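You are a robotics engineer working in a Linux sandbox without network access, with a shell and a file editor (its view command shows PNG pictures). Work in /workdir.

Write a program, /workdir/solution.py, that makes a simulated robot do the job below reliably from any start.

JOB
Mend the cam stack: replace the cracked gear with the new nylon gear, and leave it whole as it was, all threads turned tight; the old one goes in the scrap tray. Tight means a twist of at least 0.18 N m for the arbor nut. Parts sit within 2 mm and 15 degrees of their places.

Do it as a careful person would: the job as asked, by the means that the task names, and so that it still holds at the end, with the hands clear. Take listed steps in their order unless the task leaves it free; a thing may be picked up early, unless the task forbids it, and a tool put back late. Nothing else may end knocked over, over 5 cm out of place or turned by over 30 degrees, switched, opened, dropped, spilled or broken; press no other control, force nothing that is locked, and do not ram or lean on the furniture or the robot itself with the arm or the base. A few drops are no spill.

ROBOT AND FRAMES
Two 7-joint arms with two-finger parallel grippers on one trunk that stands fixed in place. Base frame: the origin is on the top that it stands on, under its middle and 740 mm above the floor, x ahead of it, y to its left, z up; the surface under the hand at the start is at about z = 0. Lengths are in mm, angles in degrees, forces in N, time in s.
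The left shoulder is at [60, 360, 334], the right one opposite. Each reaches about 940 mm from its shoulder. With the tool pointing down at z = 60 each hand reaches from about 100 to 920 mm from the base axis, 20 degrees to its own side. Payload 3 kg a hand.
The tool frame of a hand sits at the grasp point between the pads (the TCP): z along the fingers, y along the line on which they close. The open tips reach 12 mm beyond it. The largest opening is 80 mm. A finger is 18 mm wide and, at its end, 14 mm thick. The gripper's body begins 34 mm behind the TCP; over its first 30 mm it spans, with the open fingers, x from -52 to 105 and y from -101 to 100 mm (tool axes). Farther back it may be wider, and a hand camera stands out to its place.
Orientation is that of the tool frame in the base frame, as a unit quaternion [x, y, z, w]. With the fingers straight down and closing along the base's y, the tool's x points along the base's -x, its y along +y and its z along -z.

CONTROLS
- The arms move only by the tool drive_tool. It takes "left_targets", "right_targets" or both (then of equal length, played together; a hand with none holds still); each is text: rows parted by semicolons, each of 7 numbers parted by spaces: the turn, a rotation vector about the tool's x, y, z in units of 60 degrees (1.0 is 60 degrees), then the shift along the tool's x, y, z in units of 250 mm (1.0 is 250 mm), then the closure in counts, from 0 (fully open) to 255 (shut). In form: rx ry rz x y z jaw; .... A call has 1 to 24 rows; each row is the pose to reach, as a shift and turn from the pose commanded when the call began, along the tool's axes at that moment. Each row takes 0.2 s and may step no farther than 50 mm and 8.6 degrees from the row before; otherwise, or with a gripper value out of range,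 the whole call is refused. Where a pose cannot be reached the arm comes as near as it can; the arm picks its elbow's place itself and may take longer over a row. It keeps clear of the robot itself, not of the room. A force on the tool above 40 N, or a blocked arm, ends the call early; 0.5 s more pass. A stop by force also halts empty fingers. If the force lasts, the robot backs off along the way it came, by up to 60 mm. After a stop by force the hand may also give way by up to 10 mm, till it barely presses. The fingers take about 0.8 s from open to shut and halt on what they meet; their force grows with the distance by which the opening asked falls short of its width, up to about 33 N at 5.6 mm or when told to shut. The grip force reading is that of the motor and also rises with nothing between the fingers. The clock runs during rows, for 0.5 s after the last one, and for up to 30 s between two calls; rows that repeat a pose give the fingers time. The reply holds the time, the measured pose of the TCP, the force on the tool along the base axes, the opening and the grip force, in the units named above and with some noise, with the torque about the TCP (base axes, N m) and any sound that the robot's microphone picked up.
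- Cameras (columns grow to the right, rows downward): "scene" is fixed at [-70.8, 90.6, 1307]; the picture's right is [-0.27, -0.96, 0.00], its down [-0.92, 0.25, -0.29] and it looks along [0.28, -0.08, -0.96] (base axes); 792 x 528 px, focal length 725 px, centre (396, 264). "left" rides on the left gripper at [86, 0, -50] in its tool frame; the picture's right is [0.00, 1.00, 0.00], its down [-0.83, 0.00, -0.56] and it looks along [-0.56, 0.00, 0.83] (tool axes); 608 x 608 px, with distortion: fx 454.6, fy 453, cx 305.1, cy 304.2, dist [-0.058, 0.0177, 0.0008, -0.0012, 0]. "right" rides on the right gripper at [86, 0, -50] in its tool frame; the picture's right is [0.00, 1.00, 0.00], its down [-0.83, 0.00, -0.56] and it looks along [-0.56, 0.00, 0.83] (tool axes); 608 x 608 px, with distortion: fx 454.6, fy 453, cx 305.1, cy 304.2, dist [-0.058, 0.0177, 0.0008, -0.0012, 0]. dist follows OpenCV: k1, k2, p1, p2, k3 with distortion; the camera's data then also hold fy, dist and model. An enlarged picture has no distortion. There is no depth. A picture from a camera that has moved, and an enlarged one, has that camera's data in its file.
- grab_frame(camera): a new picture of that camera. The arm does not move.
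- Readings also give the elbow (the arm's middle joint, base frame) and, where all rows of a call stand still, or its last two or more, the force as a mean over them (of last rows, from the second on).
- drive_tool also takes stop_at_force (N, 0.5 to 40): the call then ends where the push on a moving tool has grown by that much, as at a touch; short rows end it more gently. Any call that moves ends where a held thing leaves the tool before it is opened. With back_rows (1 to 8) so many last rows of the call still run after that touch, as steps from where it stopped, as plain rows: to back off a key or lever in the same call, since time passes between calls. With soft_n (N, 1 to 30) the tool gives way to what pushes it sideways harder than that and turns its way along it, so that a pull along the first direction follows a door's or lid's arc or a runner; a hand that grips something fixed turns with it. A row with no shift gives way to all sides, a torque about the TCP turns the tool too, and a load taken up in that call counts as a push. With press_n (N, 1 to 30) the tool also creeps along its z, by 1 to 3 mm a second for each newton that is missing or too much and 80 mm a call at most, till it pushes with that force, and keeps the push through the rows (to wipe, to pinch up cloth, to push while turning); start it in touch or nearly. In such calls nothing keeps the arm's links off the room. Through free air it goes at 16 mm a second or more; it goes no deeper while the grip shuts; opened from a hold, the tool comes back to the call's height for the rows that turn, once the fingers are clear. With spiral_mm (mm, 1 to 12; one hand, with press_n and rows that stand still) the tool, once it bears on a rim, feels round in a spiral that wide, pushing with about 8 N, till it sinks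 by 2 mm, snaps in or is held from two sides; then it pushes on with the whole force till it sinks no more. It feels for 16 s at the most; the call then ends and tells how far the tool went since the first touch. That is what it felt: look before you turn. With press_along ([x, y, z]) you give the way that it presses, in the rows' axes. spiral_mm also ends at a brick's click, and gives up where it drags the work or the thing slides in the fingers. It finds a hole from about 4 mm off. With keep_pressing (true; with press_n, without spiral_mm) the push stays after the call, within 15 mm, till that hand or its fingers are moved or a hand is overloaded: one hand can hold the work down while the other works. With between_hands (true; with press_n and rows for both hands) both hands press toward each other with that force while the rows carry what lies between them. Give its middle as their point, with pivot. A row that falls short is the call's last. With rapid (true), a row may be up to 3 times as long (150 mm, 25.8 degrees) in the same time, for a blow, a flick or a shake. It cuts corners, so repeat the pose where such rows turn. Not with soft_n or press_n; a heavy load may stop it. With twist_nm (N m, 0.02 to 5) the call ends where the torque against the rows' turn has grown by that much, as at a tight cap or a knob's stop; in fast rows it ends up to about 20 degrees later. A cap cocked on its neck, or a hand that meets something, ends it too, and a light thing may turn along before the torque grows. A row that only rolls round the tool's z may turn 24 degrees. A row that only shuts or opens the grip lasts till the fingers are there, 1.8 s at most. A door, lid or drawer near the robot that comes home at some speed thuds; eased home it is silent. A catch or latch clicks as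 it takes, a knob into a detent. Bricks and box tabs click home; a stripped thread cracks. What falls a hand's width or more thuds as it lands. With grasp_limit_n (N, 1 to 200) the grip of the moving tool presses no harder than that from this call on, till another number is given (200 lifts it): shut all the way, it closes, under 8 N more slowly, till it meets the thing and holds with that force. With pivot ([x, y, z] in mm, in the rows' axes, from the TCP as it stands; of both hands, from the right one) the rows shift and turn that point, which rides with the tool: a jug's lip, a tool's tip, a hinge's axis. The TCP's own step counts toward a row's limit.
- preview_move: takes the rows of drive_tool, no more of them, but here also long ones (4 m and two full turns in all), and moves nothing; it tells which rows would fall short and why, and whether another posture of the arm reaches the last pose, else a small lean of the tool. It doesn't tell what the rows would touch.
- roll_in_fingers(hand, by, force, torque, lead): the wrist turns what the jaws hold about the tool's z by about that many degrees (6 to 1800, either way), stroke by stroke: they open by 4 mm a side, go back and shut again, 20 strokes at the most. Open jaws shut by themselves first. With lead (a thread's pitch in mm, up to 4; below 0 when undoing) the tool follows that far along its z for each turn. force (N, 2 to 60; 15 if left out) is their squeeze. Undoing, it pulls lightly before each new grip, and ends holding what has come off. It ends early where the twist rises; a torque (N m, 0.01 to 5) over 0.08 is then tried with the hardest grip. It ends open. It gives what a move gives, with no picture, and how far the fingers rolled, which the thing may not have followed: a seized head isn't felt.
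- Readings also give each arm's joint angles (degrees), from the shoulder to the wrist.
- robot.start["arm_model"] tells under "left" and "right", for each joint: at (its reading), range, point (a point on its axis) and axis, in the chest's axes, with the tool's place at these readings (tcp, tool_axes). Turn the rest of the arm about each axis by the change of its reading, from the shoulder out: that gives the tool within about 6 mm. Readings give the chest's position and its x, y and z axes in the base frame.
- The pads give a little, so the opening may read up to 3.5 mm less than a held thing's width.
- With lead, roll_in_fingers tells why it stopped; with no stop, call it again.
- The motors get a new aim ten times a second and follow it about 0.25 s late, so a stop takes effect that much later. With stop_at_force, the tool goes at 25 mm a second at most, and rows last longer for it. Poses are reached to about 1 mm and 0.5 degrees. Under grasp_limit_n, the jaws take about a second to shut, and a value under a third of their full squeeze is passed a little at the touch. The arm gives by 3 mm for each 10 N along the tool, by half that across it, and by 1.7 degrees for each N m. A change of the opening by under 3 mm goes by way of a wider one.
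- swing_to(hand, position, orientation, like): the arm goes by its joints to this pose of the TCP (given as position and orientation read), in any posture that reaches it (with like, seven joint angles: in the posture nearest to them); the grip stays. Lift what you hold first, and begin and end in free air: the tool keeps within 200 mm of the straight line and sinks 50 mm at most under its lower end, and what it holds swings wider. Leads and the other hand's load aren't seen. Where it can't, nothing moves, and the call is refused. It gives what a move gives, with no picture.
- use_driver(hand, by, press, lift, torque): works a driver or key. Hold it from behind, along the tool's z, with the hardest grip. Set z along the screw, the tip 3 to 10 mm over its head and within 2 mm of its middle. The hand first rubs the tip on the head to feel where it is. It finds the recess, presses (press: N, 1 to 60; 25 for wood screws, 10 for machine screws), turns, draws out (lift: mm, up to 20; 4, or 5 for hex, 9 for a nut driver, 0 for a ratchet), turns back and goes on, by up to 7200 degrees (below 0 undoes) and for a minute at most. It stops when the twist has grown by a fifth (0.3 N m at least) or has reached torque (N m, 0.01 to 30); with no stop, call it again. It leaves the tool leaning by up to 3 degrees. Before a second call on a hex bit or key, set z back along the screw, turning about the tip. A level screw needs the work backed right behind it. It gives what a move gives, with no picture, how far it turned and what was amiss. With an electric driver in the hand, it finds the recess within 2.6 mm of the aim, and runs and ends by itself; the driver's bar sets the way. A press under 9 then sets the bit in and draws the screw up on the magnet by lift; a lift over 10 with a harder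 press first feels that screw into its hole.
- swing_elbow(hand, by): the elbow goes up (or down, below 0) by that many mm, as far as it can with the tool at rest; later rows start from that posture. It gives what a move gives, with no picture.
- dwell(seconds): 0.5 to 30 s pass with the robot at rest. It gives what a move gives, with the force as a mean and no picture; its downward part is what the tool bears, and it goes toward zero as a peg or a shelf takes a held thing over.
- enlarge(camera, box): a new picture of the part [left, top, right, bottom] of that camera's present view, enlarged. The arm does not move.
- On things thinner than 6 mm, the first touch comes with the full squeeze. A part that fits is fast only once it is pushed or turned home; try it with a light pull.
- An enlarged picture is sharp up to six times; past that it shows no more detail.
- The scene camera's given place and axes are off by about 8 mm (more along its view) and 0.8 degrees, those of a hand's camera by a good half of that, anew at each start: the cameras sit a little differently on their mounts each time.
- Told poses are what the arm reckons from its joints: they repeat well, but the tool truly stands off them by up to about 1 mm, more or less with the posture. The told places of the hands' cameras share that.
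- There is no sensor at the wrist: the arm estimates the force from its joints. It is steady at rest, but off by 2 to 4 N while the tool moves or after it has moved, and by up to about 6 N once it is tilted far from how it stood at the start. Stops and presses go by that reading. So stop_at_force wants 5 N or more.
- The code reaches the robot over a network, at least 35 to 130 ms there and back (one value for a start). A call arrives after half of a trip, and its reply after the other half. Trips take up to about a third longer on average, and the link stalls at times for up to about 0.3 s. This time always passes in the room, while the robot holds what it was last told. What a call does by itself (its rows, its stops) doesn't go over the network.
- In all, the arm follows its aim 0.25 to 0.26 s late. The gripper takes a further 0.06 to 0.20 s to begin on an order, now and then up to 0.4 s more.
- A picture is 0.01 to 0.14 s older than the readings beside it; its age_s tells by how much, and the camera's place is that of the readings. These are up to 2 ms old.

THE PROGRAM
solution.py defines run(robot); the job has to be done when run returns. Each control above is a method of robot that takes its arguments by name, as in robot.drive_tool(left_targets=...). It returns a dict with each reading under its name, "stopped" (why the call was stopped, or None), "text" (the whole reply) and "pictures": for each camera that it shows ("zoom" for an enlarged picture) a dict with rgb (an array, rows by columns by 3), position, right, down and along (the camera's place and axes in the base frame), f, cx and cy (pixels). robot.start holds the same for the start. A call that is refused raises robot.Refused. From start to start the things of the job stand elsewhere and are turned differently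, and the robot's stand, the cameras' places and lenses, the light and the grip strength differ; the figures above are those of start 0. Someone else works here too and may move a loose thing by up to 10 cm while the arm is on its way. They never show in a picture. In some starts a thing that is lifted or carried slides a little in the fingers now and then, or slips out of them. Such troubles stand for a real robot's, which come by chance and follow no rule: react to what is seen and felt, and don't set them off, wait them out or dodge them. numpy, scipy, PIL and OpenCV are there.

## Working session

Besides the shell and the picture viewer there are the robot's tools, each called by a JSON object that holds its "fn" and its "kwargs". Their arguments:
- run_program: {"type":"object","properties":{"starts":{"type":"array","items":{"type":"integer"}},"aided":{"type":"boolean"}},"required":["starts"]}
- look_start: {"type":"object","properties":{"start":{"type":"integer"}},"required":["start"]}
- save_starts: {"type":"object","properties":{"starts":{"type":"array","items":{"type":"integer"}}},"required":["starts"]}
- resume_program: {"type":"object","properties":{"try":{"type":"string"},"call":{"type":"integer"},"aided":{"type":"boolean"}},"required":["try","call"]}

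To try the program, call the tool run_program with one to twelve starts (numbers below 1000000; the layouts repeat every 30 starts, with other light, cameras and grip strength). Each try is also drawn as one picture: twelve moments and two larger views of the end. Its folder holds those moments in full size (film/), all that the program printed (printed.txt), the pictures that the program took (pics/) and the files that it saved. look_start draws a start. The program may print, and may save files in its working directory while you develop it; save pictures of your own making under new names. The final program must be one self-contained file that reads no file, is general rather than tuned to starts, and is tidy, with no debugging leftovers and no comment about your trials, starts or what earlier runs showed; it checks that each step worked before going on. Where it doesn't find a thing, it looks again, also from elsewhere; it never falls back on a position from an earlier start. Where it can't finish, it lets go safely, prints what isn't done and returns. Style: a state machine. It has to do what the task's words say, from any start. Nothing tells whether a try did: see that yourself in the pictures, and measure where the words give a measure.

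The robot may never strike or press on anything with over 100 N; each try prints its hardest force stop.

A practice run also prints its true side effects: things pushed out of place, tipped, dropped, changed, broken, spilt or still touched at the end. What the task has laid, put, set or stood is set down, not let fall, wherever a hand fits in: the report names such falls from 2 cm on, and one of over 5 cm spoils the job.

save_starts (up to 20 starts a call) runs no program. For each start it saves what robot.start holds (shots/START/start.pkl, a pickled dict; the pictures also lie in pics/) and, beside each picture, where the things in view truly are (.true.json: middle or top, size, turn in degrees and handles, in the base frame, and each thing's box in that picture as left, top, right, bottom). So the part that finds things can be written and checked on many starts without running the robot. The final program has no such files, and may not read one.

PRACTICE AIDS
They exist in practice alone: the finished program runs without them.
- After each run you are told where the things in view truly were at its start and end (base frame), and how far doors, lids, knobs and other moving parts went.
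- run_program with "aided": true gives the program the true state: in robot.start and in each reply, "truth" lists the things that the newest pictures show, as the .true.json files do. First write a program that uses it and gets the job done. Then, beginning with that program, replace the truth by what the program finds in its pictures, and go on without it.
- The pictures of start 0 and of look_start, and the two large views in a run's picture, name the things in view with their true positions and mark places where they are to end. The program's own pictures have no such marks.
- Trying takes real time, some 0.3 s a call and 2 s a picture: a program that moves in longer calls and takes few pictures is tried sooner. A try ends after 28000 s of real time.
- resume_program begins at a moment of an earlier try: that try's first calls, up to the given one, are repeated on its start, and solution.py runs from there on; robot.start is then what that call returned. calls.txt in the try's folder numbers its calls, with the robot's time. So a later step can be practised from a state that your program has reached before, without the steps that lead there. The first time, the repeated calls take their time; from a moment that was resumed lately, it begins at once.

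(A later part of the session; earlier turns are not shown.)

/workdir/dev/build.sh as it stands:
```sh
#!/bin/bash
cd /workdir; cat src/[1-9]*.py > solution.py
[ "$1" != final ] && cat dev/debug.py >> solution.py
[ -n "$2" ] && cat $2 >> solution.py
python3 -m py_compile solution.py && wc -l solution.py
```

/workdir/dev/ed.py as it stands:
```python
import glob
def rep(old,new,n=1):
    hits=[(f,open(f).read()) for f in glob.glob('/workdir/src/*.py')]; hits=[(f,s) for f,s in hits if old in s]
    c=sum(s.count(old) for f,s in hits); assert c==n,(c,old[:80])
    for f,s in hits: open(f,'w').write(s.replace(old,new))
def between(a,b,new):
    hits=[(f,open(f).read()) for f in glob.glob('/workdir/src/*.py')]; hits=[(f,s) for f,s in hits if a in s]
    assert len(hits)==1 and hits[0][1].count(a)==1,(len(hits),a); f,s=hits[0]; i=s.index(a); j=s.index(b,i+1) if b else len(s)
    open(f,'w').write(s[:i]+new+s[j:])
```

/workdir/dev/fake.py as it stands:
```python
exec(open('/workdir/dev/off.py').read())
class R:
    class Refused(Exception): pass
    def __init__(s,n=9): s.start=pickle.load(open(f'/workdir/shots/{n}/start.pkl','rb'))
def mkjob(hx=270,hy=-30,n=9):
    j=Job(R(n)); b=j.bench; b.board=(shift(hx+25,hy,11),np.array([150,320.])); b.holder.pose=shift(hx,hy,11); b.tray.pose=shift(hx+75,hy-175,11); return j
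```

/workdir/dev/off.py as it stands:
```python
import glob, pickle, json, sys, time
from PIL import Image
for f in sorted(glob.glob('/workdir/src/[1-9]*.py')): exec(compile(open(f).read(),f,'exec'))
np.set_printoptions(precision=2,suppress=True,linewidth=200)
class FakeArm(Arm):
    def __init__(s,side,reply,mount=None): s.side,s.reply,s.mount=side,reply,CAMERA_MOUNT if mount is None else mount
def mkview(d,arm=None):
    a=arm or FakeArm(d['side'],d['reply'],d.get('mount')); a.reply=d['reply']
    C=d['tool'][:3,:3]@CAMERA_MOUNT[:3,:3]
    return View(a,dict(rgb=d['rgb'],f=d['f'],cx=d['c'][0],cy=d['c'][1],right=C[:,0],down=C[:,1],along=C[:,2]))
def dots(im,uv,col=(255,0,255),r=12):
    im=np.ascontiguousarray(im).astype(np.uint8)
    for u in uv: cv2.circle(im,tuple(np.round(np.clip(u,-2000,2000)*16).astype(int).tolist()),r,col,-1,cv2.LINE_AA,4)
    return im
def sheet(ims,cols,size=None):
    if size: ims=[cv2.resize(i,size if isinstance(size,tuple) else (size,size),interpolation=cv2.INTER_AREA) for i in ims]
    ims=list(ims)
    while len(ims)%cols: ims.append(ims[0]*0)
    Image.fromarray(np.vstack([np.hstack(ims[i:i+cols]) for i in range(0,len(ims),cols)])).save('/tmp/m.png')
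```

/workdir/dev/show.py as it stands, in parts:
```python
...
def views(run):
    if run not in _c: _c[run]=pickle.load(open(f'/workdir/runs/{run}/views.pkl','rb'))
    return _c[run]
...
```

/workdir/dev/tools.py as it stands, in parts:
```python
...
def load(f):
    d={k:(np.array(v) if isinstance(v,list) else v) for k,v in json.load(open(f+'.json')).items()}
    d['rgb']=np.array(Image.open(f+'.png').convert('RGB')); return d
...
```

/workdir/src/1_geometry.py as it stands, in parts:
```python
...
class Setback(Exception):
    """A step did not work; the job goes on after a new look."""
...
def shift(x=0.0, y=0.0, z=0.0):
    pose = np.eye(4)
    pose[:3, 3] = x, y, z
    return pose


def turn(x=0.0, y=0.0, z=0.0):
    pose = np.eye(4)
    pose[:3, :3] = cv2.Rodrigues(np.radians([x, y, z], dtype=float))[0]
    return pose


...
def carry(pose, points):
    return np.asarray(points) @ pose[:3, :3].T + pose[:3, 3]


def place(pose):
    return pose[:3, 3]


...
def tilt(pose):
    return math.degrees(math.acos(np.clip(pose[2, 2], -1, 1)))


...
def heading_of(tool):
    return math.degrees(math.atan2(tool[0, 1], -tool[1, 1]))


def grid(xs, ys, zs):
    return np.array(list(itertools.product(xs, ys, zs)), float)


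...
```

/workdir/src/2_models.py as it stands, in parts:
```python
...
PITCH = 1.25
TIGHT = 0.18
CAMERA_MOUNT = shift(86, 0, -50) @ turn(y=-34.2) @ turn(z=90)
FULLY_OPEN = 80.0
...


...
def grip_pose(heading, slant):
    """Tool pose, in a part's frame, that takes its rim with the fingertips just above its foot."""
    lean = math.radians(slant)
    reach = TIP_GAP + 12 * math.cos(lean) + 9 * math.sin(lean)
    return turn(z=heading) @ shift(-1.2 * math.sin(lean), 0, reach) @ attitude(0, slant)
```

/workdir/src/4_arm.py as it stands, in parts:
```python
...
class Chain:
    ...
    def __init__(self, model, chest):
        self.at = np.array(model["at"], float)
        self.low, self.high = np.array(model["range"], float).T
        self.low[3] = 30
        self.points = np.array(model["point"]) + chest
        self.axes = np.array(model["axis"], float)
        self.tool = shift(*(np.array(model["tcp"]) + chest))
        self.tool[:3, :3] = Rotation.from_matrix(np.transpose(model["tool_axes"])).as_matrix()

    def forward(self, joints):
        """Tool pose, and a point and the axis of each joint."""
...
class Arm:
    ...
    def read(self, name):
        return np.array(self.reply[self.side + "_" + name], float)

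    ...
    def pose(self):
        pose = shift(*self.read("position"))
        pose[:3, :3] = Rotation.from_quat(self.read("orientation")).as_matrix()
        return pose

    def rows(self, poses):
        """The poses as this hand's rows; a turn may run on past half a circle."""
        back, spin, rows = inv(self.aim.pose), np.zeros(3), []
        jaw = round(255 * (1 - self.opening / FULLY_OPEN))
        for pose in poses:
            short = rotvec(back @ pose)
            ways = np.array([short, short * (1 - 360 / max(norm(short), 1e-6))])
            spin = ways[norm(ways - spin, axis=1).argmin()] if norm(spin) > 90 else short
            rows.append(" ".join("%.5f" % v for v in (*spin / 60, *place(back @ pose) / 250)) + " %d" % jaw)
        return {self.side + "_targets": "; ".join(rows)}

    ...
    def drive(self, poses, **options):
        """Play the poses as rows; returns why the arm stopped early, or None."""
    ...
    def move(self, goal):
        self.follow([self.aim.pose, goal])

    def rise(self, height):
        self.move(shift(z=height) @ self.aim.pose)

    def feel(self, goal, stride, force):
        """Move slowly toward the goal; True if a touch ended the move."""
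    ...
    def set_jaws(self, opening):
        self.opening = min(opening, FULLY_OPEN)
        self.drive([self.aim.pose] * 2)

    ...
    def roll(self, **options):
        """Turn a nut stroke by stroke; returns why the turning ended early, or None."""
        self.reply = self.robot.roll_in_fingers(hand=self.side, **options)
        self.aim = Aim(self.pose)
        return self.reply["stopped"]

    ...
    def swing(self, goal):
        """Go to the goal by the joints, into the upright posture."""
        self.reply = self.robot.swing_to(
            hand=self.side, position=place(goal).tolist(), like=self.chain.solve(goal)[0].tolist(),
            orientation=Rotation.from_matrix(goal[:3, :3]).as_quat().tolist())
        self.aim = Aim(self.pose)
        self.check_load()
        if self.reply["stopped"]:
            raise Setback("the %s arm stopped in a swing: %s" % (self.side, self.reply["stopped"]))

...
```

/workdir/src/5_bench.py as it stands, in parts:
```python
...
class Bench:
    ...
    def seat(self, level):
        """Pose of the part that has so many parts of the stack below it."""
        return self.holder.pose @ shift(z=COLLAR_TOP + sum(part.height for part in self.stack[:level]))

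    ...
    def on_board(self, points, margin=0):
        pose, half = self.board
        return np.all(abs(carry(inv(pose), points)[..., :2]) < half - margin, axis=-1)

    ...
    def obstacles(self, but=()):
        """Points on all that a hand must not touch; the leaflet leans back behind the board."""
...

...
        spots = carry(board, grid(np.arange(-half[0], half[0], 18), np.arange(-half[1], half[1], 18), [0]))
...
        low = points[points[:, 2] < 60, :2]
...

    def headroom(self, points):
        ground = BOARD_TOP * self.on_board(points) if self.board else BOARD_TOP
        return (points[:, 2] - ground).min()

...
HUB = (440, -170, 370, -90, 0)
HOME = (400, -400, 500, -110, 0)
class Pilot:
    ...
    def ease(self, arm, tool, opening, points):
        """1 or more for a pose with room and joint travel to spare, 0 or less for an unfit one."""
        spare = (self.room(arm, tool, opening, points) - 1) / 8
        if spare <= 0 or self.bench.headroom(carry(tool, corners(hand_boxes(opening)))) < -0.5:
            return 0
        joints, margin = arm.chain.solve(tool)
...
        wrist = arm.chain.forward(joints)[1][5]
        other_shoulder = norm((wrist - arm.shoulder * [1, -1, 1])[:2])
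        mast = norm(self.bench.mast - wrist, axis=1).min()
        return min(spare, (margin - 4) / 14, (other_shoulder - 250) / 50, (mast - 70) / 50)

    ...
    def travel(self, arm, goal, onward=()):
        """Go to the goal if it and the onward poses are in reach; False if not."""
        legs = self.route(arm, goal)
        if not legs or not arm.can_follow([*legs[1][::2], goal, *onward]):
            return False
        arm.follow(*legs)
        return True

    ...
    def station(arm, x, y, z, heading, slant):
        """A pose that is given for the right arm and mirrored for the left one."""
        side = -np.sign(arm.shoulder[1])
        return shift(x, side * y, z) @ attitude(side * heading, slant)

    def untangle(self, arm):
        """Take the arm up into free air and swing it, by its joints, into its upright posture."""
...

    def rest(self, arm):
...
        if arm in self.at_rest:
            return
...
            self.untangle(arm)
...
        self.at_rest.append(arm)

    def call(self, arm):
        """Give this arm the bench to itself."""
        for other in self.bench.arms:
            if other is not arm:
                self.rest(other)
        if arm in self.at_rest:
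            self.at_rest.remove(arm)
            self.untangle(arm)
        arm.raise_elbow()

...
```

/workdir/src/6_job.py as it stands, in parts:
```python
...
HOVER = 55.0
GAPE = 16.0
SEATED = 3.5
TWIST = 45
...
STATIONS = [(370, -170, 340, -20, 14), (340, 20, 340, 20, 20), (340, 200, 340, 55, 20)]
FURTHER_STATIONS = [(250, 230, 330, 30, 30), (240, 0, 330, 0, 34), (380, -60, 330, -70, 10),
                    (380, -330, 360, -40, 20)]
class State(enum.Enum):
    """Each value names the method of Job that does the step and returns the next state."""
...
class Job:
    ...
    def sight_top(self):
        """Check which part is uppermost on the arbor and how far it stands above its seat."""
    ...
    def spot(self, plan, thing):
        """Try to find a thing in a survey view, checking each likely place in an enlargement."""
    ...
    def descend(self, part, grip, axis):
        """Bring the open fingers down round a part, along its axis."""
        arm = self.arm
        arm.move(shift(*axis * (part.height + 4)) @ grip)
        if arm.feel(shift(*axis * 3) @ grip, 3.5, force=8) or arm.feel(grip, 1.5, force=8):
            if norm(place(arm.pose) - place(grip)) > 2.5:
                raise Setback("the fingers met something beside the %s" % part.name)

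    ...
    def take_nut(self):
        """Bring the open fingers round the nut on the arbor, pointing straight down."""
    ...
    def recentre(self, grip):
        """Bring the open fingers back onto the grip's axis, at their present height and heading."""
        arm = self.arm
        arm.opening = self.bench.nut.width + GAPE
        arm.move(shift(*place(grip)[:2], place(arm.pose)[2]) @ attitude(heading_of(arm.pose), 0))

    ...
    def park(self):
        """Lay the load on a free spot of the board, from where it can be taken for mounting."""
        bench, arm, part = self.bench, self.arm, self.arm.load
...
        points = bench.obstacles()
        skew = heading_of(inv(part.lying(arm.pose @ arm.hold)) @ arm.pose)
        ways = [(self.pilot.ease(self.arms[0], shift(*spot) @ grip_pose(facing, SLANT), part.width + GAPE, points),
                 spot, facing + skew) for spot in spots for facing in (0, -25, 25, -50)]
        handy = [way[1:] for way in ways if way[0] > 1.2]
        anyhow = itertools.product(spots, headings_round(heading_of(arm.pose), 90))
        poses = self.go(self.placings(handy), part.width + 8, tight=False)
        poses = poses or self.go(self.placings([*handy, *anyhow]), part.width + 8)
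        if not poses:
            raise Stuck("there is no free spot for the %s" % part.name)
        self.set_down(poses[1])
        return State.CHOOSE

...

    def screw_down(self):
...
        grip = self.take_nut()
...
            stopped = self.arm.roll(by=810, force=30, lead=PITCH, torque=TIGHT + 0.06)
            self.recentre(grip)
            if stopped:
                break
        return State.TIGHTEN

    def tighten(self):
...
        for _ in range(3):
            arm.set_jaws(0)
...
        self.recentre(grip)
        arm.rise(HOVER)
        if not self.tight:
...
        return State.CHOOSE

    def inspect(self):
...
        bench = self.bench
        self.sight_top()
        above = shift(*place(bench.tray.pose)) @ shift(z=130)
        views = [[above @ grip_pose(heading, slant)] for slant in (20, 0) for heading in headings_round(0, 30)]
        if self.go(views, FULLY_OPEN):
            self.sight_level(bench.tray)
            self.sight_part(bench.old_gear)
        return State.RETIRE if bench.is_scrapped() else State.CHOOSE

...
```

```bash
cd /workdir && python3 - <<'E'
exec(open('dev/ed.py').read())
rep('''        self.low[[3, 5]] = 30, 0  # neither the elbow nor the wrist may straighten
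''','''        self.low[3] = 30
''')
rep('''        wrist = arm.chain.forward(joints)[1][5]
''','''        if tilt(tool) < 150:
            margin = min(margin, joints[5] - 8)  # a slanted hand needs a bent wrist to be steered
        wrist = arm.chain.forward(joints)[1][5]
''')
between('''    def rest(self, arm):''','''    def call(self, arm):''','''    def rest(self, arm):
        """Take the arm out of the way."""
        if arm in self.at_rest:
            return
        home = self.station(arm, *HOME)
        if arm.pose[2, 3] < 390 or not self.travel(arm, home):
            self.untangle(arm)
            self.travel(arm, home)
        self.at_rest.append(arm)

''')
between('''    def screw_down(self):''','''    def inspect(self):''','''    def screw_down(self):
        """Run the nut down its thread until the twist rises."""
        grip = self.take_nut()
        for _ in range(4 if self.top_rise > SEATED else 2):
            stopped = self.arm.roll(by=810, force=30, lead=PITCH, torque=TIGHT + 0.06)
            self.recentre(grip)
            if stopped:
                break
        return State.TIGHTEN

    def tighten(self):
        """Feel that the nut is down on the stack, twist it with the full grip and prove the torque."""
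        arm, nut = self.arm, self.bench.nut
        heading = heading_of(arm.pose) + 2 * TWIST * (arm.read("joint angles")[6] > 0)
        grip = shift(*place(self.bench.seat(len(self.bench.stack) - 1))) @ grip_pose(heading, 0)
        on_top = shift(z=nut.height - TIP_GAP) @ grip
        arm.rise(28)
        arm.opening = nut.radius
        arm.move(shift(z=12) @ on_top)
        arm.feel(shift(z=-2) @ on_top, 1, force=8)
        self.nut_astray = place(arm.pose)[2] > place(on_top)[2] + SEATED
        if self.nut_astray:
            raise Setback("the nut has not come down onto the stack")
        arm.move(shift(z=6) @ on_top)
        arm.set_jaws(nut.width + GAPE)
        self.descend(nut, grip, -grip[:3, 2])
        for _ in range(3):
            arm.set_jaws(0)
            arm.drive([grip @ turn(z=angle) for angle in range(3, TWIST + 1, 3)], twist_nm=0.6)
            arm.set_jaws(nut.width + GAPE)
            arm.move(grip)
        self.tight = "torque asked" in (arm.roll(by=180, force=30, lead=PITCH, torque=TIGHT + 0.03) or "")
        self.recentre(grip)
        arm.rise(HOVER)
        if not self.tight:
            raise Setback("the nut is not tight yet")
        return State.CHOOSE

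''')
rep('''        if self.nut_rise is None:
            self.nut_rise = self.top_rise
''','')
rep('''        self.nut_rise = None
''','')
rep("    reach = 1.6 + 12","    reach = TIP_GAP + 12")
rep('''FULLY_OPEN = 80.0
''','''FULLY_OPEN = 80.0
TIP_GAP = 1.6
''')
between('''        board, half = bench.board
        spots = carry''','''        skew = heading_of(''','''        spots = [spot for spot in bench.free_spots(part)
                 if all(norm(spot - awkward) > 40 for awkward in self.awkward_spots)]
        points = bench.obstacles()
''')
rep('''    def headroom(self, points):''','''    def free_spots(self, part):
        """Places on the board with room for the part; the far rows first, so that none is reached over."""
        board, half = self.board
        spots = carry(board, grid(np.arange(-half[0], half[0], 18), np.arange(-half[1], half[1], 18), [0]))
        points = self.obstacles()
        low = points[points[:, 2] < 60, :2]
        if self.tray.pose is not None:
            low = np.vstack([low, place(self.tray.pose)[:2]])
        free = [spot for spot in spots[self.on_board(spots, part.radius + 14)]
                if norm(low - spot[:2], axis=1).min() > part.radius + 18]
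        return sorted(free, key=lambda spot: norm(spot - place(board)) - 3 * spot[0])

    def headroom(self, points):''')
rep('''        """See that the cracked gear still lies in the tray."""
        bench = self.bench
''','''        """See that the nut is on the arbor and that the cracked gear still lies in the tray."""
        bench = self.bench
        self.sight_top()
''')
E
dev/build.sh; python3 - <<'E'
exec(open('dev/fake.py').read())
for hx,hy in ((270,-30),(270,120),(320,-30),(320,120)):
    j=mkjob(hx,hy); b=j.bench; P=b.obstacles(); a=j.arms[0]; p=j.pilot; Q=b.obstacles([b.holder])
    print([ '%.1f'%p.ease(a,p.station(a,*s),80,P) for s in STATIONS+FURTHER_STATIONS+[HUB,HOME]],['%.1f'%p.ease(j.arms[1],p.station(j.arms[1],*s),80,P) for s in (HUB,HOME)],['%.1f'%p.ease(a,b.holder.pose@shift(z=z)@grip_pose(0,40),66,Q) for z in (22,130)], '%.1f'%p.ease(a,b.holder.pose@shift(z=110)@grip_pose(-65,0),44,Q))
E
```

```text
1657 solution.py
['1.0', '1.8', '2.2', '0.8', '1.2', '2.4', '0.6', '2.4', '2.9'] ['2.4', '2.9'] ['1.3', '0.8'] 0.9
['1.0', '1.8', '2.2', '0.8', '1.2', '2.4', '0.6', '2.4', '2.9'] ['2.4', '2.9'] ['1.4', '1.6'] 2.3
['1.0', '1.8', '2.2', '0.8', '1.2', '2.4', '0.6', '2.4', '2.9'] ['2.4', '2.9'] ['1.6', '1.0'] 1.2
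['1.0', '1.8', '2.2', '0.8', '1.2', '2.4', '0.6', '2.4', '2.9'] ['2.4', '2.9'] ['1.8', '2.0'] 2.7
```

```bash
cd /workdir && python3 - <<'E'
exec(open('dev/ed.py').read())
rep('''        heading = heading_of(arm.pose) + 2 * TWIST * (arm.read("joint angles")[6] > 0)
''','')
rep('''- 1))) @ grip_pose(heading, 0)
        on_top''','''- 1))) @ grip_pose(arm.neutral_heading(), 0)
        on_top''')
rep('''    def rows(self, poses):''','''    def neutral_heading(self):
        """The heading at which the last joint of a hand that points down is in the middle of its range."""
        spare = (self.chain.low[6] + self.chain.high[6]) / 2 - self.read("joint angles")[6]
        return heading_of(self.pose) + spare * self.chain.axes[6, 2]

    def rows(self, poses):''')
E
dev/build.sh
```

```text
1661 solution.py
```

{"fn": "run_program", "kwargs": {"starts": [1,2,3,7,8,9,11,12,13,14], "aided": true}}

```text
start 1: the program ran to its end; ended at 790 s after 471 calls; force stops 0; side effects: none; picture: runs/016_start1/film.png
truly, at the start (base frame, mm): nylon gear middle [273.0, -148.0, 20.0], turned -54.0 degrees; pattern cam middle [320.0, 70.0, 56.0], turned -90.0 degrees; pattern cam middle [320.0, 70.0, 67.0], turned -90.0 degrees; pattern cam middle [320.0, 70.0, 78.0], turned -90.0 degrees; pattern cam middle [320.0, 70.0, 89.0], turned -90.0 degrees; arbor nut middle [320.0, 70.0, 102.0], turned -90.0 degrees; cracked gear middle [320.0, 70.0, 42.0], turned -90.0 degrees; cams scrap top [395.0, -105.0, 15.0], turned -90.0 degrees; cam stack leaflet middle [619.0, 5.0, 133.0], turned -90.0 degrees; cam arbor holder middle [320.0, 70.0, 59.0], turned -90.0 degrees; scrap tray middle [395.0, -105.0, 20.0], turned -90.0 degrees; cam stack job board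 middle [345.0, 70.0, 6.0], turned -90.0 degrees
truly, at the end (base frame, mm): nylon gear middle [320.0, 70.0, 42.0], turned -90.0 degrees; pattern cam middle [320.0, 70.0, 57.0], turned -90.0 degrees; pattern cam middle [320.0, 70.0, 68.0], turned -90.0 degrees; pattern cam middle [320.0, 70.0, 79.0], turned -90.0 degrees; pattern cam middle [319.0, 70.0, 90.0], turned -90.0 degrees; arbor nut middle [490.0, 159.0, 19.0], turned 124.0 degrees; cracked gear middle [395.0, -103.0, 24.0], turned -80.0 degrees; cams scrap top [395.0, -105.0, 15.0], turned -90.0 degrees
Setback: the arbor nut slipped out of the fingers
Cannot go on: the arbor nut is nowhere to be seen
Not done: the arbor nut is not in its place on the arbor; the arbor nut has not been tightened on the mended stack.
cpu 63

start 2: the program ran to its end; ended at 954 s after 439 calls; force stops 0; side effects: none; picture: runs/016_start2/film.png
truly, at the start (base frame, mm): nylon gear middle [202.0, -228.0, 20.0], turned 45.0 degrees; pattern cam middle [320.0, -30.0, 56.0], turned -90.0 degrees; pattern cam middle [320.0, -30.0, 67.0], turned -90.0 degrees; pattern cam middle [320.0, -30.0, 78.0], turned -90.0 degrees; pattern cam middle [320.0, -30.0, 89.0], turned -90.0 degrees; arbor nut middle [320.0, -30.0, 102.0], turned -90.0 degrees; cracked gear middle [320.0, -30.0, 42.0], turned -90.0 degrees; cams scrap top [395.0, -205.0, 15.0], turned -90.0 degrees; cam stack leaflet middle [615.0, -30.0, 133.0], turned -90.0 degrees; cam stack job board middle [345.0, -30.0, 6.0], turned -90.0 degrees; cam arbor holder middle [320.0, -30.0, 59.0], turned -90.0 degrees; scrap tray middle [395.0, -205.0, 20.0], turned -90.0 degrees
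truly, at the end (base frame, mm): nylon gear middle [319.0, -30.0, 42.0], turned -90.0 degrees; pattern cam middle [319.0, -30.0, 56.0], turned -88.0 degrees; pattern cam middle [320.0, -30.0, 67.0], turned -87.0 degrees; pattern cam middle [319.0, -30.0, 78.0], turned -112.0 degrees; pattern cam middle [319.0, -30.0, 89.0], turned -112.0 degrees; arbor nut middle [319.0, -30.0, 102.0], turned -69.0 degrees; cracked gear middle [395.0, -205.0, 24.0], turned -90.0 degrees; cams scrap top [395.0, -205.0, 15.0], turned -90.0 degrees
Done: the stack stands on the nylon gear, its nut is tight, and the cracked gear is in the tray.
cpu 42

start 3: the program ran to its end; ended at 1041 s after 477 calls; force stops 0; side effects: none; picture: runs/016_start3/film.png
truly, at the start (base frame, mm): nylon gear middle [171.0, -96.0, 20.0], turned 120.0 degrees; pattern cam middle [270.0, 20.0, 56.0], turned -90.0 degrees; pattern cam middle [270.0, 20.0, 67.0], turned -90.0 degrees; pattern cam middle [270.0, 20.0, 78.0], turned -90.0 degrees; pattern cam middle [270.0, 20.0, 89.0], turned -90.0 degrees; arbor nut middle [270.0, 20.0, 102.0], turned -90.0 degrees; cracked gear middle [270.0, 20.0, 42.0], turned -90.0 degrees; cams scrap top [345.0, -155.0, 15.0], turned -90.0 degrees; cam stack leaflet middle [565.0, 20.0, 133.0], turned -90.0 degrees; scrap tray middle [345.0, -155.0, 20.0], turned -90.0 degrees; cam stack job board middle [295.0, 20.0, 6.0], turned -90.0 degrees; cam arbor holder middle [270.0, 20.0, 59.0], turned -90.0 degrees
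truly, at the end (base frame, mm): nylon gear middle [270.0, 19.0, 42.0], turned -90.0 degrees; pattern cam middle [270.0, 19.0, 56.0], turned -95.0 degrees; pattern cam middle [269.0, 20.0, 67.0], turned -96.0 degrees; pattern cam middle [269.0, 20.0, 78.0], turned -96.0 degrees; pattern cam middle [269.0, 20.0, 89.0], turned -95.0 degrees; arbor nut middle [270.0, 20.0, 102.0], turned -117.0 degrees; cracked gear middle [345.0, -155.0, 24.0], turned -90.0 degrees; cams scrap top [345.0, -155.0, 15.0], turned -90.0 degrees
Done: the stack stands on the nylon gear, its nut is tight, and the cracked gear is in the tray.
cpu 53

start 7: the program ran to its end; ended at 907 s after 352 calls; force stops 0; side effects: none; picture: runs/016_start7/film.png
truly, at the start (base frame, mm): pattern cam middle [320.0, 70.0, 56.0], turned -90.0 degrees; pattern cam middle [320.0, 70.0, 67.0], turned -90.0 degrees; pattern cam middle [320.0, 70.0, 78.0], turned -90.0 degrees; pattern cam middle [320.0, 70.0, 89.0], turned -90.0 degrees; arbor nut middle [320.0, 70.0, 102.0], turned -90.0 degrees; cracked gear middle [320.0, 70.0, 42.0], turned -90.0 degrees; cams scrap top [356.0, -105.0, 15.0], turned -56.0 degrees; cam stack leaflet middle [617.0, 63.0, 133.0], turned -90.0 degrees; cam arbor holder middle [320.0, 70.0, 59.0], turned -90.0 degrees; cam stack job board middle [345.0, 70.0, 6.0], turned -90.0 degrees
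truly, at the end (base frame, mm): nylon gear middle [319.0, 70.0, 42.0], turned -90.0 degrees; pattern cam middle [319.0, 70.0, 56.0], turned -83.0 degrees; pattern cam middle [319.0, 70.0, 67.0], turned -89.0 degrees; pattern cam middle [319.0, 70.0, 78.0], turned -108.0 degrees; pattern cam middle [319.0, 70.0, 89.0], turned -118.0 degrees; arbor nut middle [319.0, 70.0, 102.0], turned -53.0 degrees; cracked gear middle [354.0, -104.0, 24.0], turned -75.0 degrees; cams scrap top [356.0, -105.0, 15.0], turned -56.0 degrees
Done: the stack stands on the nylon gear, its nut is tight, and the cracked gear is in the tray.
cpu 40

start 8: the program ran to its end; ended at 1008 s after 410 calls; force stops 0; side effects: none; picture: runs/016_start8/film.png
truly, at the start (base frame, mm): nylon gear middle [149.0, -39.0, 20.0], turned 48.0 degrees; pattern cam middle [270.0, 120.0, 56.0], turned -90.0 degrees; pattern cam middle [270.0, 120.0, 67.0], turned -90.0 degrees; pattern cam middle [270.0, 120.0, 78.0], turned -90.0 degrees; pattern cam middle [270.0, 120.0, 89.0], turned -90.0 degrees; arbor nut middle [270.0, 120.0, 102.0], turned -90.0 degrees; cracked gear middle [270.0, 120.0, 42.0], turned -90.0 degrees; cams scrap top [277.0, -74.0, 15.0], turned -33.0 degrees; cam stack leaflet middle [570.0, 140.0, 133.0], turned -89.0 degrees; cam arbor holder middle [270.0, 120.0, 59.0], turned -90.0 degrees; cam stack job board middle [295.0, 120.0, 6.0], turned -90.0 degrees
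truly, at the end (base frame, mm): nylon gear middle [270.0, 119.0, 42.0], turned -90.0 degrees; pattern cam middle [270.0, 119.0, 56.0], turned -90.0 degrees; pattern cam middle [269.0, 120.0, 67.0], turned -90.0 degrees; pattern cam middle [270.0, 120.0, 78.0], turned -90.0 degrees; pattern cam middle [270.0, 120.0, 89.0], turned -90.0 degrees; arbor nut middle [270.0, 119.0, 102.0], turned -31.0 degrees; cracked gear middle [275.0, -74.0, 24.0], turned -90.0 degrees; cams scrap top [277.0, -74.0, 15.0], turned -33.0 degrees
Done: the stack stands on the nylon gear, its nut is tight, and the cracked gear is in the tray.
cpu 50

start 9: the program ran to its end; ended at 1107 s after 502 calls; force stops 0; side effects: none; picture: runs/016_start9/film.png
truly, at the start (base frame, mm): nylon gear middle [146.0, -244.0, 20.0], turned 84.0 degrees; pattern cam middle [270.0, -30.0, 56.0], turned -90.0 degrees; pattern cam middle [270.0, -30.0, 67.0], turned -90.0 degrees; pattern cam middle [270.0, -30.0, 78.0], turned -90.0 degrees; pattern cam middle [270.0, -30.0, 89.0], turned -90.0 degrees; arbor nut middle [270.0, -30.0, 102.0], turned -90.0 degrees; cracked gear middle [270.0, -30.0, 42.0], turned -90.0 degrees; cams scrap top [299.0, -208.0, 15.0], turned -125.0 degrees; cam stack leaflet middle [565.0, -30.0, 133.0], turned -90.0 degrees; cam stack job board middle [295.0, -30.0, 6.0], turned -90.0 degrees; cam arbor holder middle [270.0, -30.0, 59.0], turned -90.0 degrees; scrap tray middle [299.0, -208.0, 20.0], turned -125.0 degrees
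truly, at the end (base frame, mm): nylon gear middle [269.0, -30.0, 42.0], turned -90.0 degrees; pattern cam middle [269.0, -30.0, 56.0], turned -90.0 degrees; pattern cam middle [270.0, -30.0, 67.0], turned -90.0 degrees; pattern cam middle [269.0, -30.0, 78.0], turned -90.0 degrees; pattern cam middle [269.0, -30.0, 89.0], turned -83.0 degrees; arbor nut middle [269.0, -30.0, 102.0], turned -60.0 degrees; cracked gear middle [299.0, -205.0, 24.0], turned -150.0 degrees; cams scrap top [299.0, -208.0, 15.0], turned -125.0 degrees
Done: the stack stands on the nylon gear, its nut is tight, and the cracked gear is in the tray.
cpu 51

start 11: the program ran to its end; ended at 750 s after 393 calls; force stops 0; side effects: none; picture: runs/016_start11/film.png
truly, at the start (base frame, mm): nylon gear middle [237.0, -121.0, 20.0], turned 45.0 degrees; pattern cam middle [320.0, 70.0, 56.0], turned -90.0 degrees; pattern cam middle [320.0, 70.0, 67.0], turned -90.0 degrees; pattern cam middle [320.0, 70.0, 78.0], turned -90.0 degrees; pattern cam middle [320.0, 70.0, 89.0], turned -90.0 degrees; arbor nut middle [320.0, 70.0, 102.0], turned -90.0 degrees; cracked gear middle [320.0, 70.0, 42.0], turned -90.0 degrees; cams scrap top [352.0, -109.0, 15.0], turned -71.0 degrees; cam stack leaflet middle [615.0, 74.0, 133.0], turned -88.0 degrees; scrap tray middle [352.0, -109.0, 20.0], turned -71.0 degrees
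truly, at the end (base frame, mm): nylon gear middle [247.0, -32.0, 20.0], turned -33.0 degrees; pattern cam middle [337.0, 239.0, 17.0], turned 90.0 degrees; pattern cam middle [409.0, -193.0, 17.0], turned 0.0 degrees; pattern cam middle [445.0, 275.0, 17.0], turned -90.0 degrees; pattern cam middle [446.0, 185.0, 17.0], turned -140.0 degrees; arbor nut middle [463.0, 59.0, 19.0], turned 169.0 degrees; cracked gear middle [350.0, -107.0, 24.0], turned -90.0 degrees; cams scrap top [352.0, -109.0, 15.0], turned -71.0 degrees
Cannot go on: there is no free spot for the nylon gear
Cannot go on: there is no free spot for the nylon gear
Not done: the nylon gear is not in its place on the arbor; the red cam is not in its place on the arbor; the blue cam is not in its place on the arbor; the green cam is not in its place on the arbor; the black cam is not in its place on the arbor; the arbor nut is not in its place on the arbor; the arbor nut has not been tightened on the mended stack.
cpu 59

start 12: the program ran to its end; ended at 950 s after 395 calls; force stops 0; side effects: none; picture: runs/016_start12/film.png
truly, at the start (base frame, mm): nylon gear middle [151.0, -103.0, 20.0], turned 91.0 degrees; pattern cam middle [270.0, 70.0, 56.0], turned -90.0 degrees; pattern cam middle [270.0, 70.0, 67.0], turned -90.0 degrees; pattern cam middle [270.0, 70.0, 78.0], turned -90.0 degrees; pattern cam middle [270.0, 70.0, 89.0], turned -90.0 degrees; arbor nut middle [270.0, 70.0, 102.0], turned -90.0 degrees; cracked gear middle [270.0, 70.0, 42.0], turned -90.0 degrees; cams scrap top [345.0, -105.0, 15.0], turned -90.0 degrees; cam stack leaflet middle [565.0, 78.0, 133.0], turned -91.0 degrees; cam stack job board middle [295.0, 70.0, 6.0], turned -90.0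 degrees
truly, at the end (base frame, mm): nylon gear middle [269.0, 69.0, 42.0], turned -89.0 degrees; pattern cam middle [269.0, 69.0, 56.0], turned -89.0 degrees; pattern cam middle [269.0, 70.0, 67.0], turned -88.0 degrees; pattern cam middle [269.0, 70.0, 78.0], turned -107.0 degrees; pattern cam middle [268.0, 70.0, 89.0], turned -115.0 degrees; arbor nut middle [269.0, 69.0, 102.0], turned 49.0 degrees; cracked gear middle [344.0, -105.0, 24.0], turned -90.0 degrees; cams scrap top [345.0, -105.0, 15.0], turned -90.0 degrees
Done: the stack stands on the nylon gear, its nut is tight, and the cracked gear is in the tray.
cpu 42

start 13: the program ran to its end; ended at 1198 s after 598 calls; force stops 0; side effects: none; picture: runs/016_start13/film.png
truly, at the start (base frame, mm): nylon gear middle [220.0, -69.0, 20.0], turned -34.0 degrees; pattern cam middle [320.0, 70.0, 56.0], turned -90.0 degrees; pattern cam middle [320.0, 70.0, 67.0], turned -90.0 degrees; pattern cam middle [320.0, 70.0, 78.0], turned -90.0 degrees; pattern cam middle [320.0, 70.0, 89.0], turned -90.0 degrees; arbor nut middle [320.0, 70.0, 102.0], turned -90.0 degrees; cracked gear middle [320.0, 70.0, 42.0], turned -90.0 degrees; cams scrap top [342.0, -121.0, 15.0], turned -161.0 degrees; cam stack leaflet middle [612.0, 69.0, 133.0], turned -90.0 degrees; scrap tray middle [342.0, -121.0, 20.0], turned -161.0 degrees; cam arbor holder middle [320.0, 70.0, 59.0], turned -90.0 degrees
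truly, at the end (base frame, mm): nylon gear middle [319.0, 70.0, 42.0], turned -90.0 degrees; pattern cam middle [319.0, 69.0, 56.0], turned -88.0 degrees; pattern cam middle [319.0, 69.0, 67.0], turned -88.0 degrees; pattern cam middle [319.0, 70.0, 78.0], turned -110.0 degrees; pattern cam middle [319.0, 70.0, 89.0], turned -113.0 degrees; arbor nut middle [319.0, 70.0, 102.0], turned -152.0 degrees; cracked gear middle [340.0, -118.0, 24.0], turned -90.0 degrees; cams scrap top [341.0, -120.0, 15.0], turned -162.0 degrees
Setback: the nylon gear is not where it was
Done: the stack stands on the nylon gear, its nut is tight, and the cracked gear is in the tray.
cpu 69

start 14: the program ran to its end; ended at 883 s after 349 calls; force stops 0; side effects: none; picture: runs/016_start14/film.png
truly, at the start (base frame, mm): nylon gear middle [190.0, -44.0, 19.0], turned 117.0 degrees; pattern cam middle [320.0, 70.0, 56.0], turned -90.0 degrees; pattern cam middle [320.0, 70.0, 67.0], turned -90.0 degrees; pattern cam middle [320.0, 70.0, 78.0], turned -90.0 degrees; pattern cam middle [320.0, 70.0, 89.0], turned -90.0 degrees; arbor nut middle [320.0, 70.0, 102.0], turned -90.0 degrees; cracked gear middle [320.0, 70.0, 42.0], turned -90.0 degrees; cams scrap top [395.0, -105.0, 15.0], turned -90.0 degrees; cam stack leaflet middle [615.0, 70.0, 133.0], turned -90.0 degrees; scrap tray middle [395.0, -105.0, 20.0], turned -90.0 degrees
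truly, at the end (base frame, mm): nylon gear middle [319.0, 70.0, 42.0], turned -90.0 degrees; pattern cam middle [319.0, 70.0, 56.0], turned -90.0 degrees; pattern cam middle [319.0, 70.0, 67.0], turned -90.0 degrees; pattern cam middle [319.0, 70.0, 78.0], turned -90.0 degrees; pattern cam middle [319.0, 69.0, 89.0], turned -91.0 degrees; arbor nut middle [319.0, 70.0, 102.0], turned -59.0 degrees; cracked gear middle [394.0, -105.0, 24.0], turned -90.0 degrees; cams scrap top [395.0, -105.0, 15.0], turned -90.0 degrees
Done: the stack stands on the nylon gear, its nut is tight, and the cracked gear is in the tray.
cpu 40
```

```bash
cd /workdir; python3 - <<'E'
import pickle
for s in (2,7,12,13,3,9,8,14):
    V=pickle.load(open(f'runs/016_start{s}/views.pkl','rb'))
    print(s,[[int(t['yaw']) for t in sorted(v['reply']['truth'],key=lambda t:t.get('centre',[0,0,0])[2]) if 'pattern' in t['name']] for v in V[-4:-2]], V[11]['reply']['right_gripper_force'])
E
for s in 7 12 8 14; do echo S$s; awk '/== screw_down/{c++} /== inspect/{exit} c' runs/016_start$s/log.txt | grep -E "^    " | tail -n +6 | sed -E "s/\{[^}]*\}//; s/q \[[^]]*\]//; s/,//g; s/the force on.*//; s/ +/ /g; s/ r t[0-9.]+//; s/drive//; s/stopped in//" | cut -c1-150 | awk 'NR<=8 || NR>=12' | head -$((s==7?40:0)); done; for s in 2 7 12 13 3 9 8 14; do echo S$s $(awk '/== screw_down/{c++} /== inspect/{exit} c' runs/016_start$s/log.txt | grep -E "roll_|twis|changed by" | sed -E "s/^ +(roll_|drive).*\{'(....).*\} \[[^,]*, [^,]*, ([0-9.]+)\].* F \[[^,]*, [^,]*, ([-0-9.]+)\].*/\2 z\3 F\4;/"); done
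```

```text
2 [[-90, -90, -90, -90], [-88, -87, -112, -112]] 29.0
7 [[-84, -90, -90, -90], [-83, -89, -108, -118]] 39.3
12 [[-90, -90, -90, -90], [-89, -88, -107, -115]] 31.9
13 [[-90, -90, -90, -90], [-88, -88, -110, -113]] 32.8
3 [[-90, -90, -90, -90], [-95, -96, -96, -95]] 31.4
9 [[-90, -90, -90, -90], [-90, -90, -90, -83]] 36.3
8 [[-90, -90, -90, -90], [-90, -90, -90, -90]] 34.8
14 [[-90, -90, -90, -90], [-90, -90, -90, -91]] 38.9
S7
 roll_ [319.9 69.7 112.9] h-155.2 s0.3 F [1.0 -1.3 -0.4] Tz -0.02 w 42.2 ['fingers rolled: 810.0' 'strokes: 6']
  [318.4 69.3 112.6] h-155.2 s0.3 F [0.0 0.0 0.1] Tz -0.04 w 42.9 
 roll_ [319.6 69.6 108.9] h-65.7 s0.5 F [-0.7 0.0 -0.5] Tz -0.2 w 42.2 ['fingers rolled: 810.0' 'strokes: 6']
  [318.4 69.1 108.9] h-65.6 s0.2 F [-0.5 0.2 0.3] Tz -0.22 w 42.9 
 roll_ [319.9 69.6 107.3] h-36.6 s0.1 F [-0.1 1.5 -1.3] Tz -0.23 w 42.2 the twist at the wrist rose to the torque asked for ['fingers rolled: 564.0' '
  [319.1 69.2 107.1] h-36.6 s0.1 F [0.1 1.3 -1.2] Tz -0.15 w 43.3 
  [318.6 69.2 134.9] h-36.6 s0.1 F [1.0 0.6 -2.8] Tz -0.06 w 43.3 
  [319.0 69.5 133.3] h-58.6 s0.2 F [0.4 -0.4 -0.4] Tz -0.03 w 14.4 
  [318.6 69.3 127.0] h-58.8 s0.2 F [-0.1 0.7 -0.7] Tz 0.01 w 43.3 
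  [319.1 69.1 110.3] h-58.8 s0.3 F [1.1 0.9 -1.7] Tz -0.14 w 43.3 
  [319.2 69.3 107.8] h-58.8 s0.3 F [0.6 0.4 -0.9] Tz -0.2 w 43.3 
  [319.9 69.5 108.0] h-58.9 s0.3 F [3.3 2.8 -1.3] Tz -0.29 w 27.0 
  [319.6 69.4 107.9] h-103.8 s0.1 F [2.2 -0.7 1.8] Tz 0.02 w 27.0 
  [319.6 69.4 107.9] h-103.8 s0.1 F [-0.7 -0.5 1.9] Tz -0.05 w 42.9 
  [319.1 69.4 107.7] h-58.9 s0.3 F [-0.3 0.2 -0.2] Tz -0.03 w 42.9 
  [319.6 69.7 107.8] h-59.0 s0.3 F [2.6 2.2 -0.8] Tz -0.06 w 27.0 
  [319.5 69.4 107.7] h-103.6 s0.2 F [0.8 0.5 -2.0] Tz 0.01 w 27.4 
  [319.6 69.4 107.7] h-103.9 s0.2 F [-0.3 0.3 -2.7] Tz -0.09 w 43.3 
  [318.9 69.3 107.5] h-58.9 s0.1 F [0.2 0.2 -1.0] Tz -0.12 w 43.3 
  [319.6 69.7 107.6] h-59.0 s0.1 F [2.5 1.7 -1.2] Tz -0.1 w 27.4 
  [319.5 69.4 107.4] h-103.5 s0.1 F [3.8 -0.4 -0.8] Tz 0.02 w 27.4 
  [319.5 69.4 107.4] h-104.0 s0.2 F [0.8 0.1 -1.1] Tz -0.03 w 43.3 
  [319.3 69.1 107.3] h-58.6 s0.1 F [-0.1 1.0 1.5] Tz -0.12 w 43.3 
 roll_ [319.6 69.4 107.2] h-66.5 s0.0 F [-0.9 -0.2 -0.3] Tz -0.11 w 42.9 the twist at the wrist rose to the torque asked for ['fingers rolled: 2.0' 's
  [318.5 69.8 107.0] h-66.4 s0.0 F [-0.5 0.0 -0.7] Tz -0.12 w 42.9 
  [318.1 69.3 162.3] h-66.5 s0.0 F [0.2 1.2 -0.5] Tz -0.1 w 42.9 
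S12
S8
S14
S2 by': z112.0 F-1.1; by': z108.4 F0.1; by': z107.1 F-1.0; stop z122.1 F-0.7; twis z107.6 F-1.1; twis z107.6 F-1.2; twis z107.9 F-0.3; by': z107.8 F-1.0;
S7 by': z112.9 F-0.4; by': z108.9 F-0.5; by': z107.3 F-1.3; stop z122.2 F0.6; twis z107.9 F1.8; twis z107.7 F-2.0; twis z107.4 F-0.8; by': z107.2 F-0.3;
S12 by': z112.0 F-0.7; by': z108.3 F-0.6; by': z107.4 F-0.6; stop z122.3 F0.1; twis z107.8 F-0.1; twis z107.5 F0.6; twis z107.6 F-1.4; by': z107.7 F1.4;
S13 by': z113.1 F0.5; by': z109.2 F0.3; by': z107.3 F-0.8; twis z108.1 F0.0; twis z107.8 F0.2; twis z107.9 F0.1; by': z107.7 F-0.8;
S3 by': z112.3 F-0.6; by': z109.1 F-0.4; by': z107.5 F-0.2; stop z122.2 F2.3; twis z108.4 F0.0; twis z108.0 F0.5; twis z108.1 F-0.4; by': z108.0 F-0.5;
S9 by': z112.6 F0.5; by': z108.8 F1.5; by': z107.1 F0.5; stop z121.9 F1.3; twis z108.2 F1.3; twis z107.5 F3.0; twis z107.8 F1.3; by': z107.7 F0.5;
S8 by': z114.8 F-1.7; by': z112.6 F-0.5; by': z110.9 F-0.7; twis z108.6 F-1.1; twis z108.1 F-1.7; twis z108.1 F-1.0; by': z108.0 F-0.8;
S14 by': z112.8 F-1.0; by': z109.5 F-1.7; by': z108.0 F-0.7; twis z107.8 F-1.8; twis z108.1 F0.0; twis z108.0 F-0.2; by': z107.8 F-1.6;
```

```bash
cd /workdir && grep roll runs/016_start7/calls.txt; cat > dev/x_base.py <<'E'
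import numpy as np, math
from scipy.spatial.transform import Rotation
class X:
    def __init__(s, robot): s.r=robot; s.o=robot.start; s.j=118
    def rows(s, rows, **k):
        s.o=s.r.drive_tool(right_targets='; '.join('0 0 %f %f %f %f %d'%(a/60,x/250,y/250,z/250,s.j) for a,x,y,z in rows), **k); return s.o
    def roll(s, **k): s.o=s.r.roll_in_fingers(hand='right', **k)
    def tr(s, tag):
        o=s.r.grab_frame(camera='right'); T=sorted([t for t in o['truth'] if any(w in t['name'] for w in ('pattern','nut','nylon'))], key=lambda t:t['centre'][2])
        print(tag, 'z',o['right_position'][2], 'Fz',o['right_force'][2], 'Tz', o['right_wrist_torque'][2], [int(t['yaw']) for t in T], T[-1]['foot_top_z'][0], (s.o.get('stopped') or '')[:60], [l for l in s.o['text'].split('\n') if 'rolled' in l])
E
cat dev/x_base.py - > solution.py <<'E'
def run(robot):
    x=X(robot); x.tr('start')
    x.rows([(0,0,0,-4)]*2); x.tr('up')
    for k in range(9):
        x.roll(by=180 if k<2 else 45,force=30,lead=1.25,torque=0.24); x.tr('roll')
        if x.o['stopped']: break
    for k in range(3):
        x.j=255; x.rows([(0,0,0,0)]*2); x.rows([(a,0,0,0) for a in range(3,46,3)]); x.tr('twist')
        x.j=118; x.rows([(0,0,0,0)]*2); x.rows([(-a,0,0,0) for a in (15,30,45)])
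    x.roll(by=180,force=30,lead=1.25,torque=0.21); x.tr('proof')
E
```

```text
30 98.7 s roll_in_fingers
32 162.2 s roll_in_fingers
34 222.5 s roll_in_fingers
311 714.5 s roll_in_fingers
313 777.8 s roll_in_fingers
315 829.7 s roll_in_fingers
337 886.9 s roll_in_fingers
```

{"fn": "resume_program", "kwargs": {"try": "016_start7", "call": 314, "aided": true}}

```text
start 7: the program crashed; ended at 780 s after 1 calls; force stops 0; side effects: none; picture: runs/017_start7/film.png
truly, at the start (base frame, mm): pattern cam middle [320.0, 70.0, 56.0], turned -90.0 degrees; pattern cam middle [320.0, 70.0, 67.0], turned -90.0 degrees; pattern cam middle [320.0, 70.0, 78.0], turned -90.0 degrees; pattern cam middle [320.0, 70.0, 89.0], turned -90.0 degrees; arbor nut middle [320.0, 70.0, 102.0], turned -90.0 degrees; cracked gear middle [320.0, 70.0, 42.0], turned -90.0 degrees; cams scrap top [356.0, -105.0, 15.0], turned -56.0 degrees; cam stack leaflet middle [617.0, 63.0, 133.0], turned -90.0 degrees; cam arbor holder middle [320.0, 70.0, 59.0], turned -90.0 degrees; cam stack job board middle [345.0, 70.0, 6.0], turned -90.0 degrees
truly, at the end (base frame, mm): nylon gear middle [320.0, 70.0, 42.0], turned -90.0 degrees; pattern cam middle [320.0, 70.0, 57.0], turned -84.0 degrees; pattern cam middle [319.0, 70.0, 68.0], turned -90.0 degrees; pattern cam middle [320.0, 70.0, 79.0], turned -90.0 degrees; pattern cam middle [320.0, 70.0, 90.0], turned -90.0 degrees; arbor nut middle [320.0, 70.0, 104.0], turned 148.0 degrees; cracked gear middle [354.0, -104.0, 24.0], turned -75.0 degrees; cams scrap top [356.0, -105.0, 15.0], turned -56.0 degrees; cam arbor holder middle [320.0, 70.0, 59.0], turned -90.0 degrees; cam stack job board middle [345.0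, 70.0, 6.0], turned -90.0 degrees; scrap tray middle [356.0, -105.0, 20.0], turned -56.0 degrees; cam stack leaflet middle [617.0, 63.0, 133.0], turned -90.0 degrees
Traceback (most recent call last):
  File "solution.py", line 12, in run
    x=X(robot); x.tr('start')
                ~~~~^^^^^^^^^
  File "solution.py", line 10, in tr
    print(tag, 'z',o['right_position'][2], 'Fz',o['right_force'][2], 'Tz', o['right_wrist_torque'][2], [int(t['yaw']) for t in T], T[-1]['foot_top_z'][0], (s.o.get('stopped') or '')[:60], [l for l in s.o['text'].split('\n') if 'rolled' in l])
                   ~^^^^^^^^^^^^^^^^^^
KeyError: 'right_position'
```

```bash
cd /workdir && sed -i "s/'z',o\[/'z',s.o[/; s/'Fz',o\[/'Fz',s.o[/; s/'Tz', o\[/'Tz', s.o[/" dev/x_base.py solution.py
```

```text
(no output)
```

{"fn": "resume_program", "kwargs": {"try": "016_start7", "call": 314, "aided": true}}

```text
start 7: the program ran to its end; ended at 907 s after 34 calls; force stops 0; side effects: none; picture: runs/018_start7/film.png
truly, at the start (base frame, mm): pattern cam middle [320.0, 70.0, 56.0], turned -90.0 degrees; pattern cam middle [320.0, 70.0, 67.0], turned -90.0 degrees; pattern cam middle [320.0, 70.0, 78.0], turned -90.0 degrees; pattern cam middle [320.0, 70.0, 89.0], turned -90.0 degrees; arbor nut middle [320.0, 70.0, 102.0], turned -90.0 degrees; cracked gear middle [320.0, 70.0, 42.0], turned -90.0 degrees; cams scrap top [356.0, -105.0, 15.0], turned -56.0 degrees; cam stack leaflet middle [617.0, 63.0, 133.0], turned -90.0 degrees; cam arbor holder middle [320.0, 70.0, 59.0], turned -90.0 degrees; cam stack job board middle [345.0, 70.0, 6.0], turned -90.0 degrees
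truly, at the end (base frame, mm): nylon gear middle [320.0, 70.0, 42.0], turned -90.0 degrees; pattern cam middle [319.0, 70.0, 56.0], turned -84.0 degrees; pattern cam middle [319.0, 70.0, 67.0], turned -91.0 degrees; pattern cam middle [320.0, 70.0, 78.0], turned -91.0 degrees; pattern cam middle [319.0, 70.0, 89.0], turned -91.0 degrees; arbor nut middle [320.0, 70.0, 102.0], turned -54.0 degrees; cracked gear middle [354.0, -104.0, 24.0], turned -75.0 degrees; cams scrap top [356.0, -105.0, 15.0], turned -56.0 degrees; cam arbor holder middle [320.0, 70.0, 59.0], turned -90.0 degrees; cam stack job board middle [345.0, 70.0, 6.0], turned -90.0 degrees; scrap tray middle [356.0, -105.0, 20.0], turned -56.0 degrees; cam stack leaflet middle [617.0, 63.0, 133.0], turned -90.0 degrees
start z 108.9 Fz 0.3 Tz -0.22 [-90, -84, -90, -90, -90, 148] 97.0  []
up z 112.7 Fz 0.3 Tz -0.17 [-90, -84, -90, -90, -90, 148] 97.0  []
roll z 112.2 Fz -0.6 Tz -0.15 [-90, -84, -90, -90, -90, -32] 96.0  ['fingers rolled: 180.0']
roll z 111.2 Fz -1.8 Tz -0.24 [-90, -84, -90, -90, -90, 148] 95.0  ['fingers rolled: 180.0']
roll z 111.0 Fz -0.9 Tz -0.18 [-90, -84, -90, -90, -90, 103] 95.0  ['fingers rolled: 45.0']
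roll z 110.8 Fz -1.3 Tz -0.08 [-90, -84, -90, -90, -90, 57] 95.0  ['fingers rolled: 45.0']
roll z 110.5 Fz 0.3 Tz -0.11 [-90, -84, -90, -90, -90, 13] 95.0  ['fingers rolled: 45.0']
roll z 110.2 Fz -2.1 Tz -0.17 [-90, -84, -91, -90, -90, -32] 95.0  ['fingers rolled: 45.0']
roll z 110.4 Fz -0.6 Tz -0.02 [-90, -84, -91, -90, -90, -44] 95.0 the twist at the wrist rose to the torque asked for ['fingers rolled: 1.0']
twist z 110.3 Fz -1.4 Tz 0.05 [-90, -84, -91, -90, -90, -52] 95.0  []
twist z 110.2 Fz 0.1 Tz 0.04 [-90, -84, -91, -90, -91, -53] 95.0  []
twist z 110.2 Fz -1.8 Tz 0.19 [-90, -84, -91, -91, -91, -54] 95.0  []
proof z 110.1 Fz -0.7 Tz -0.04 [-90, -84, -91, -91, -91, -54] 95.0 the twist at the wrist rose to the torque asked for ['fingers rolled: 2.0']
```

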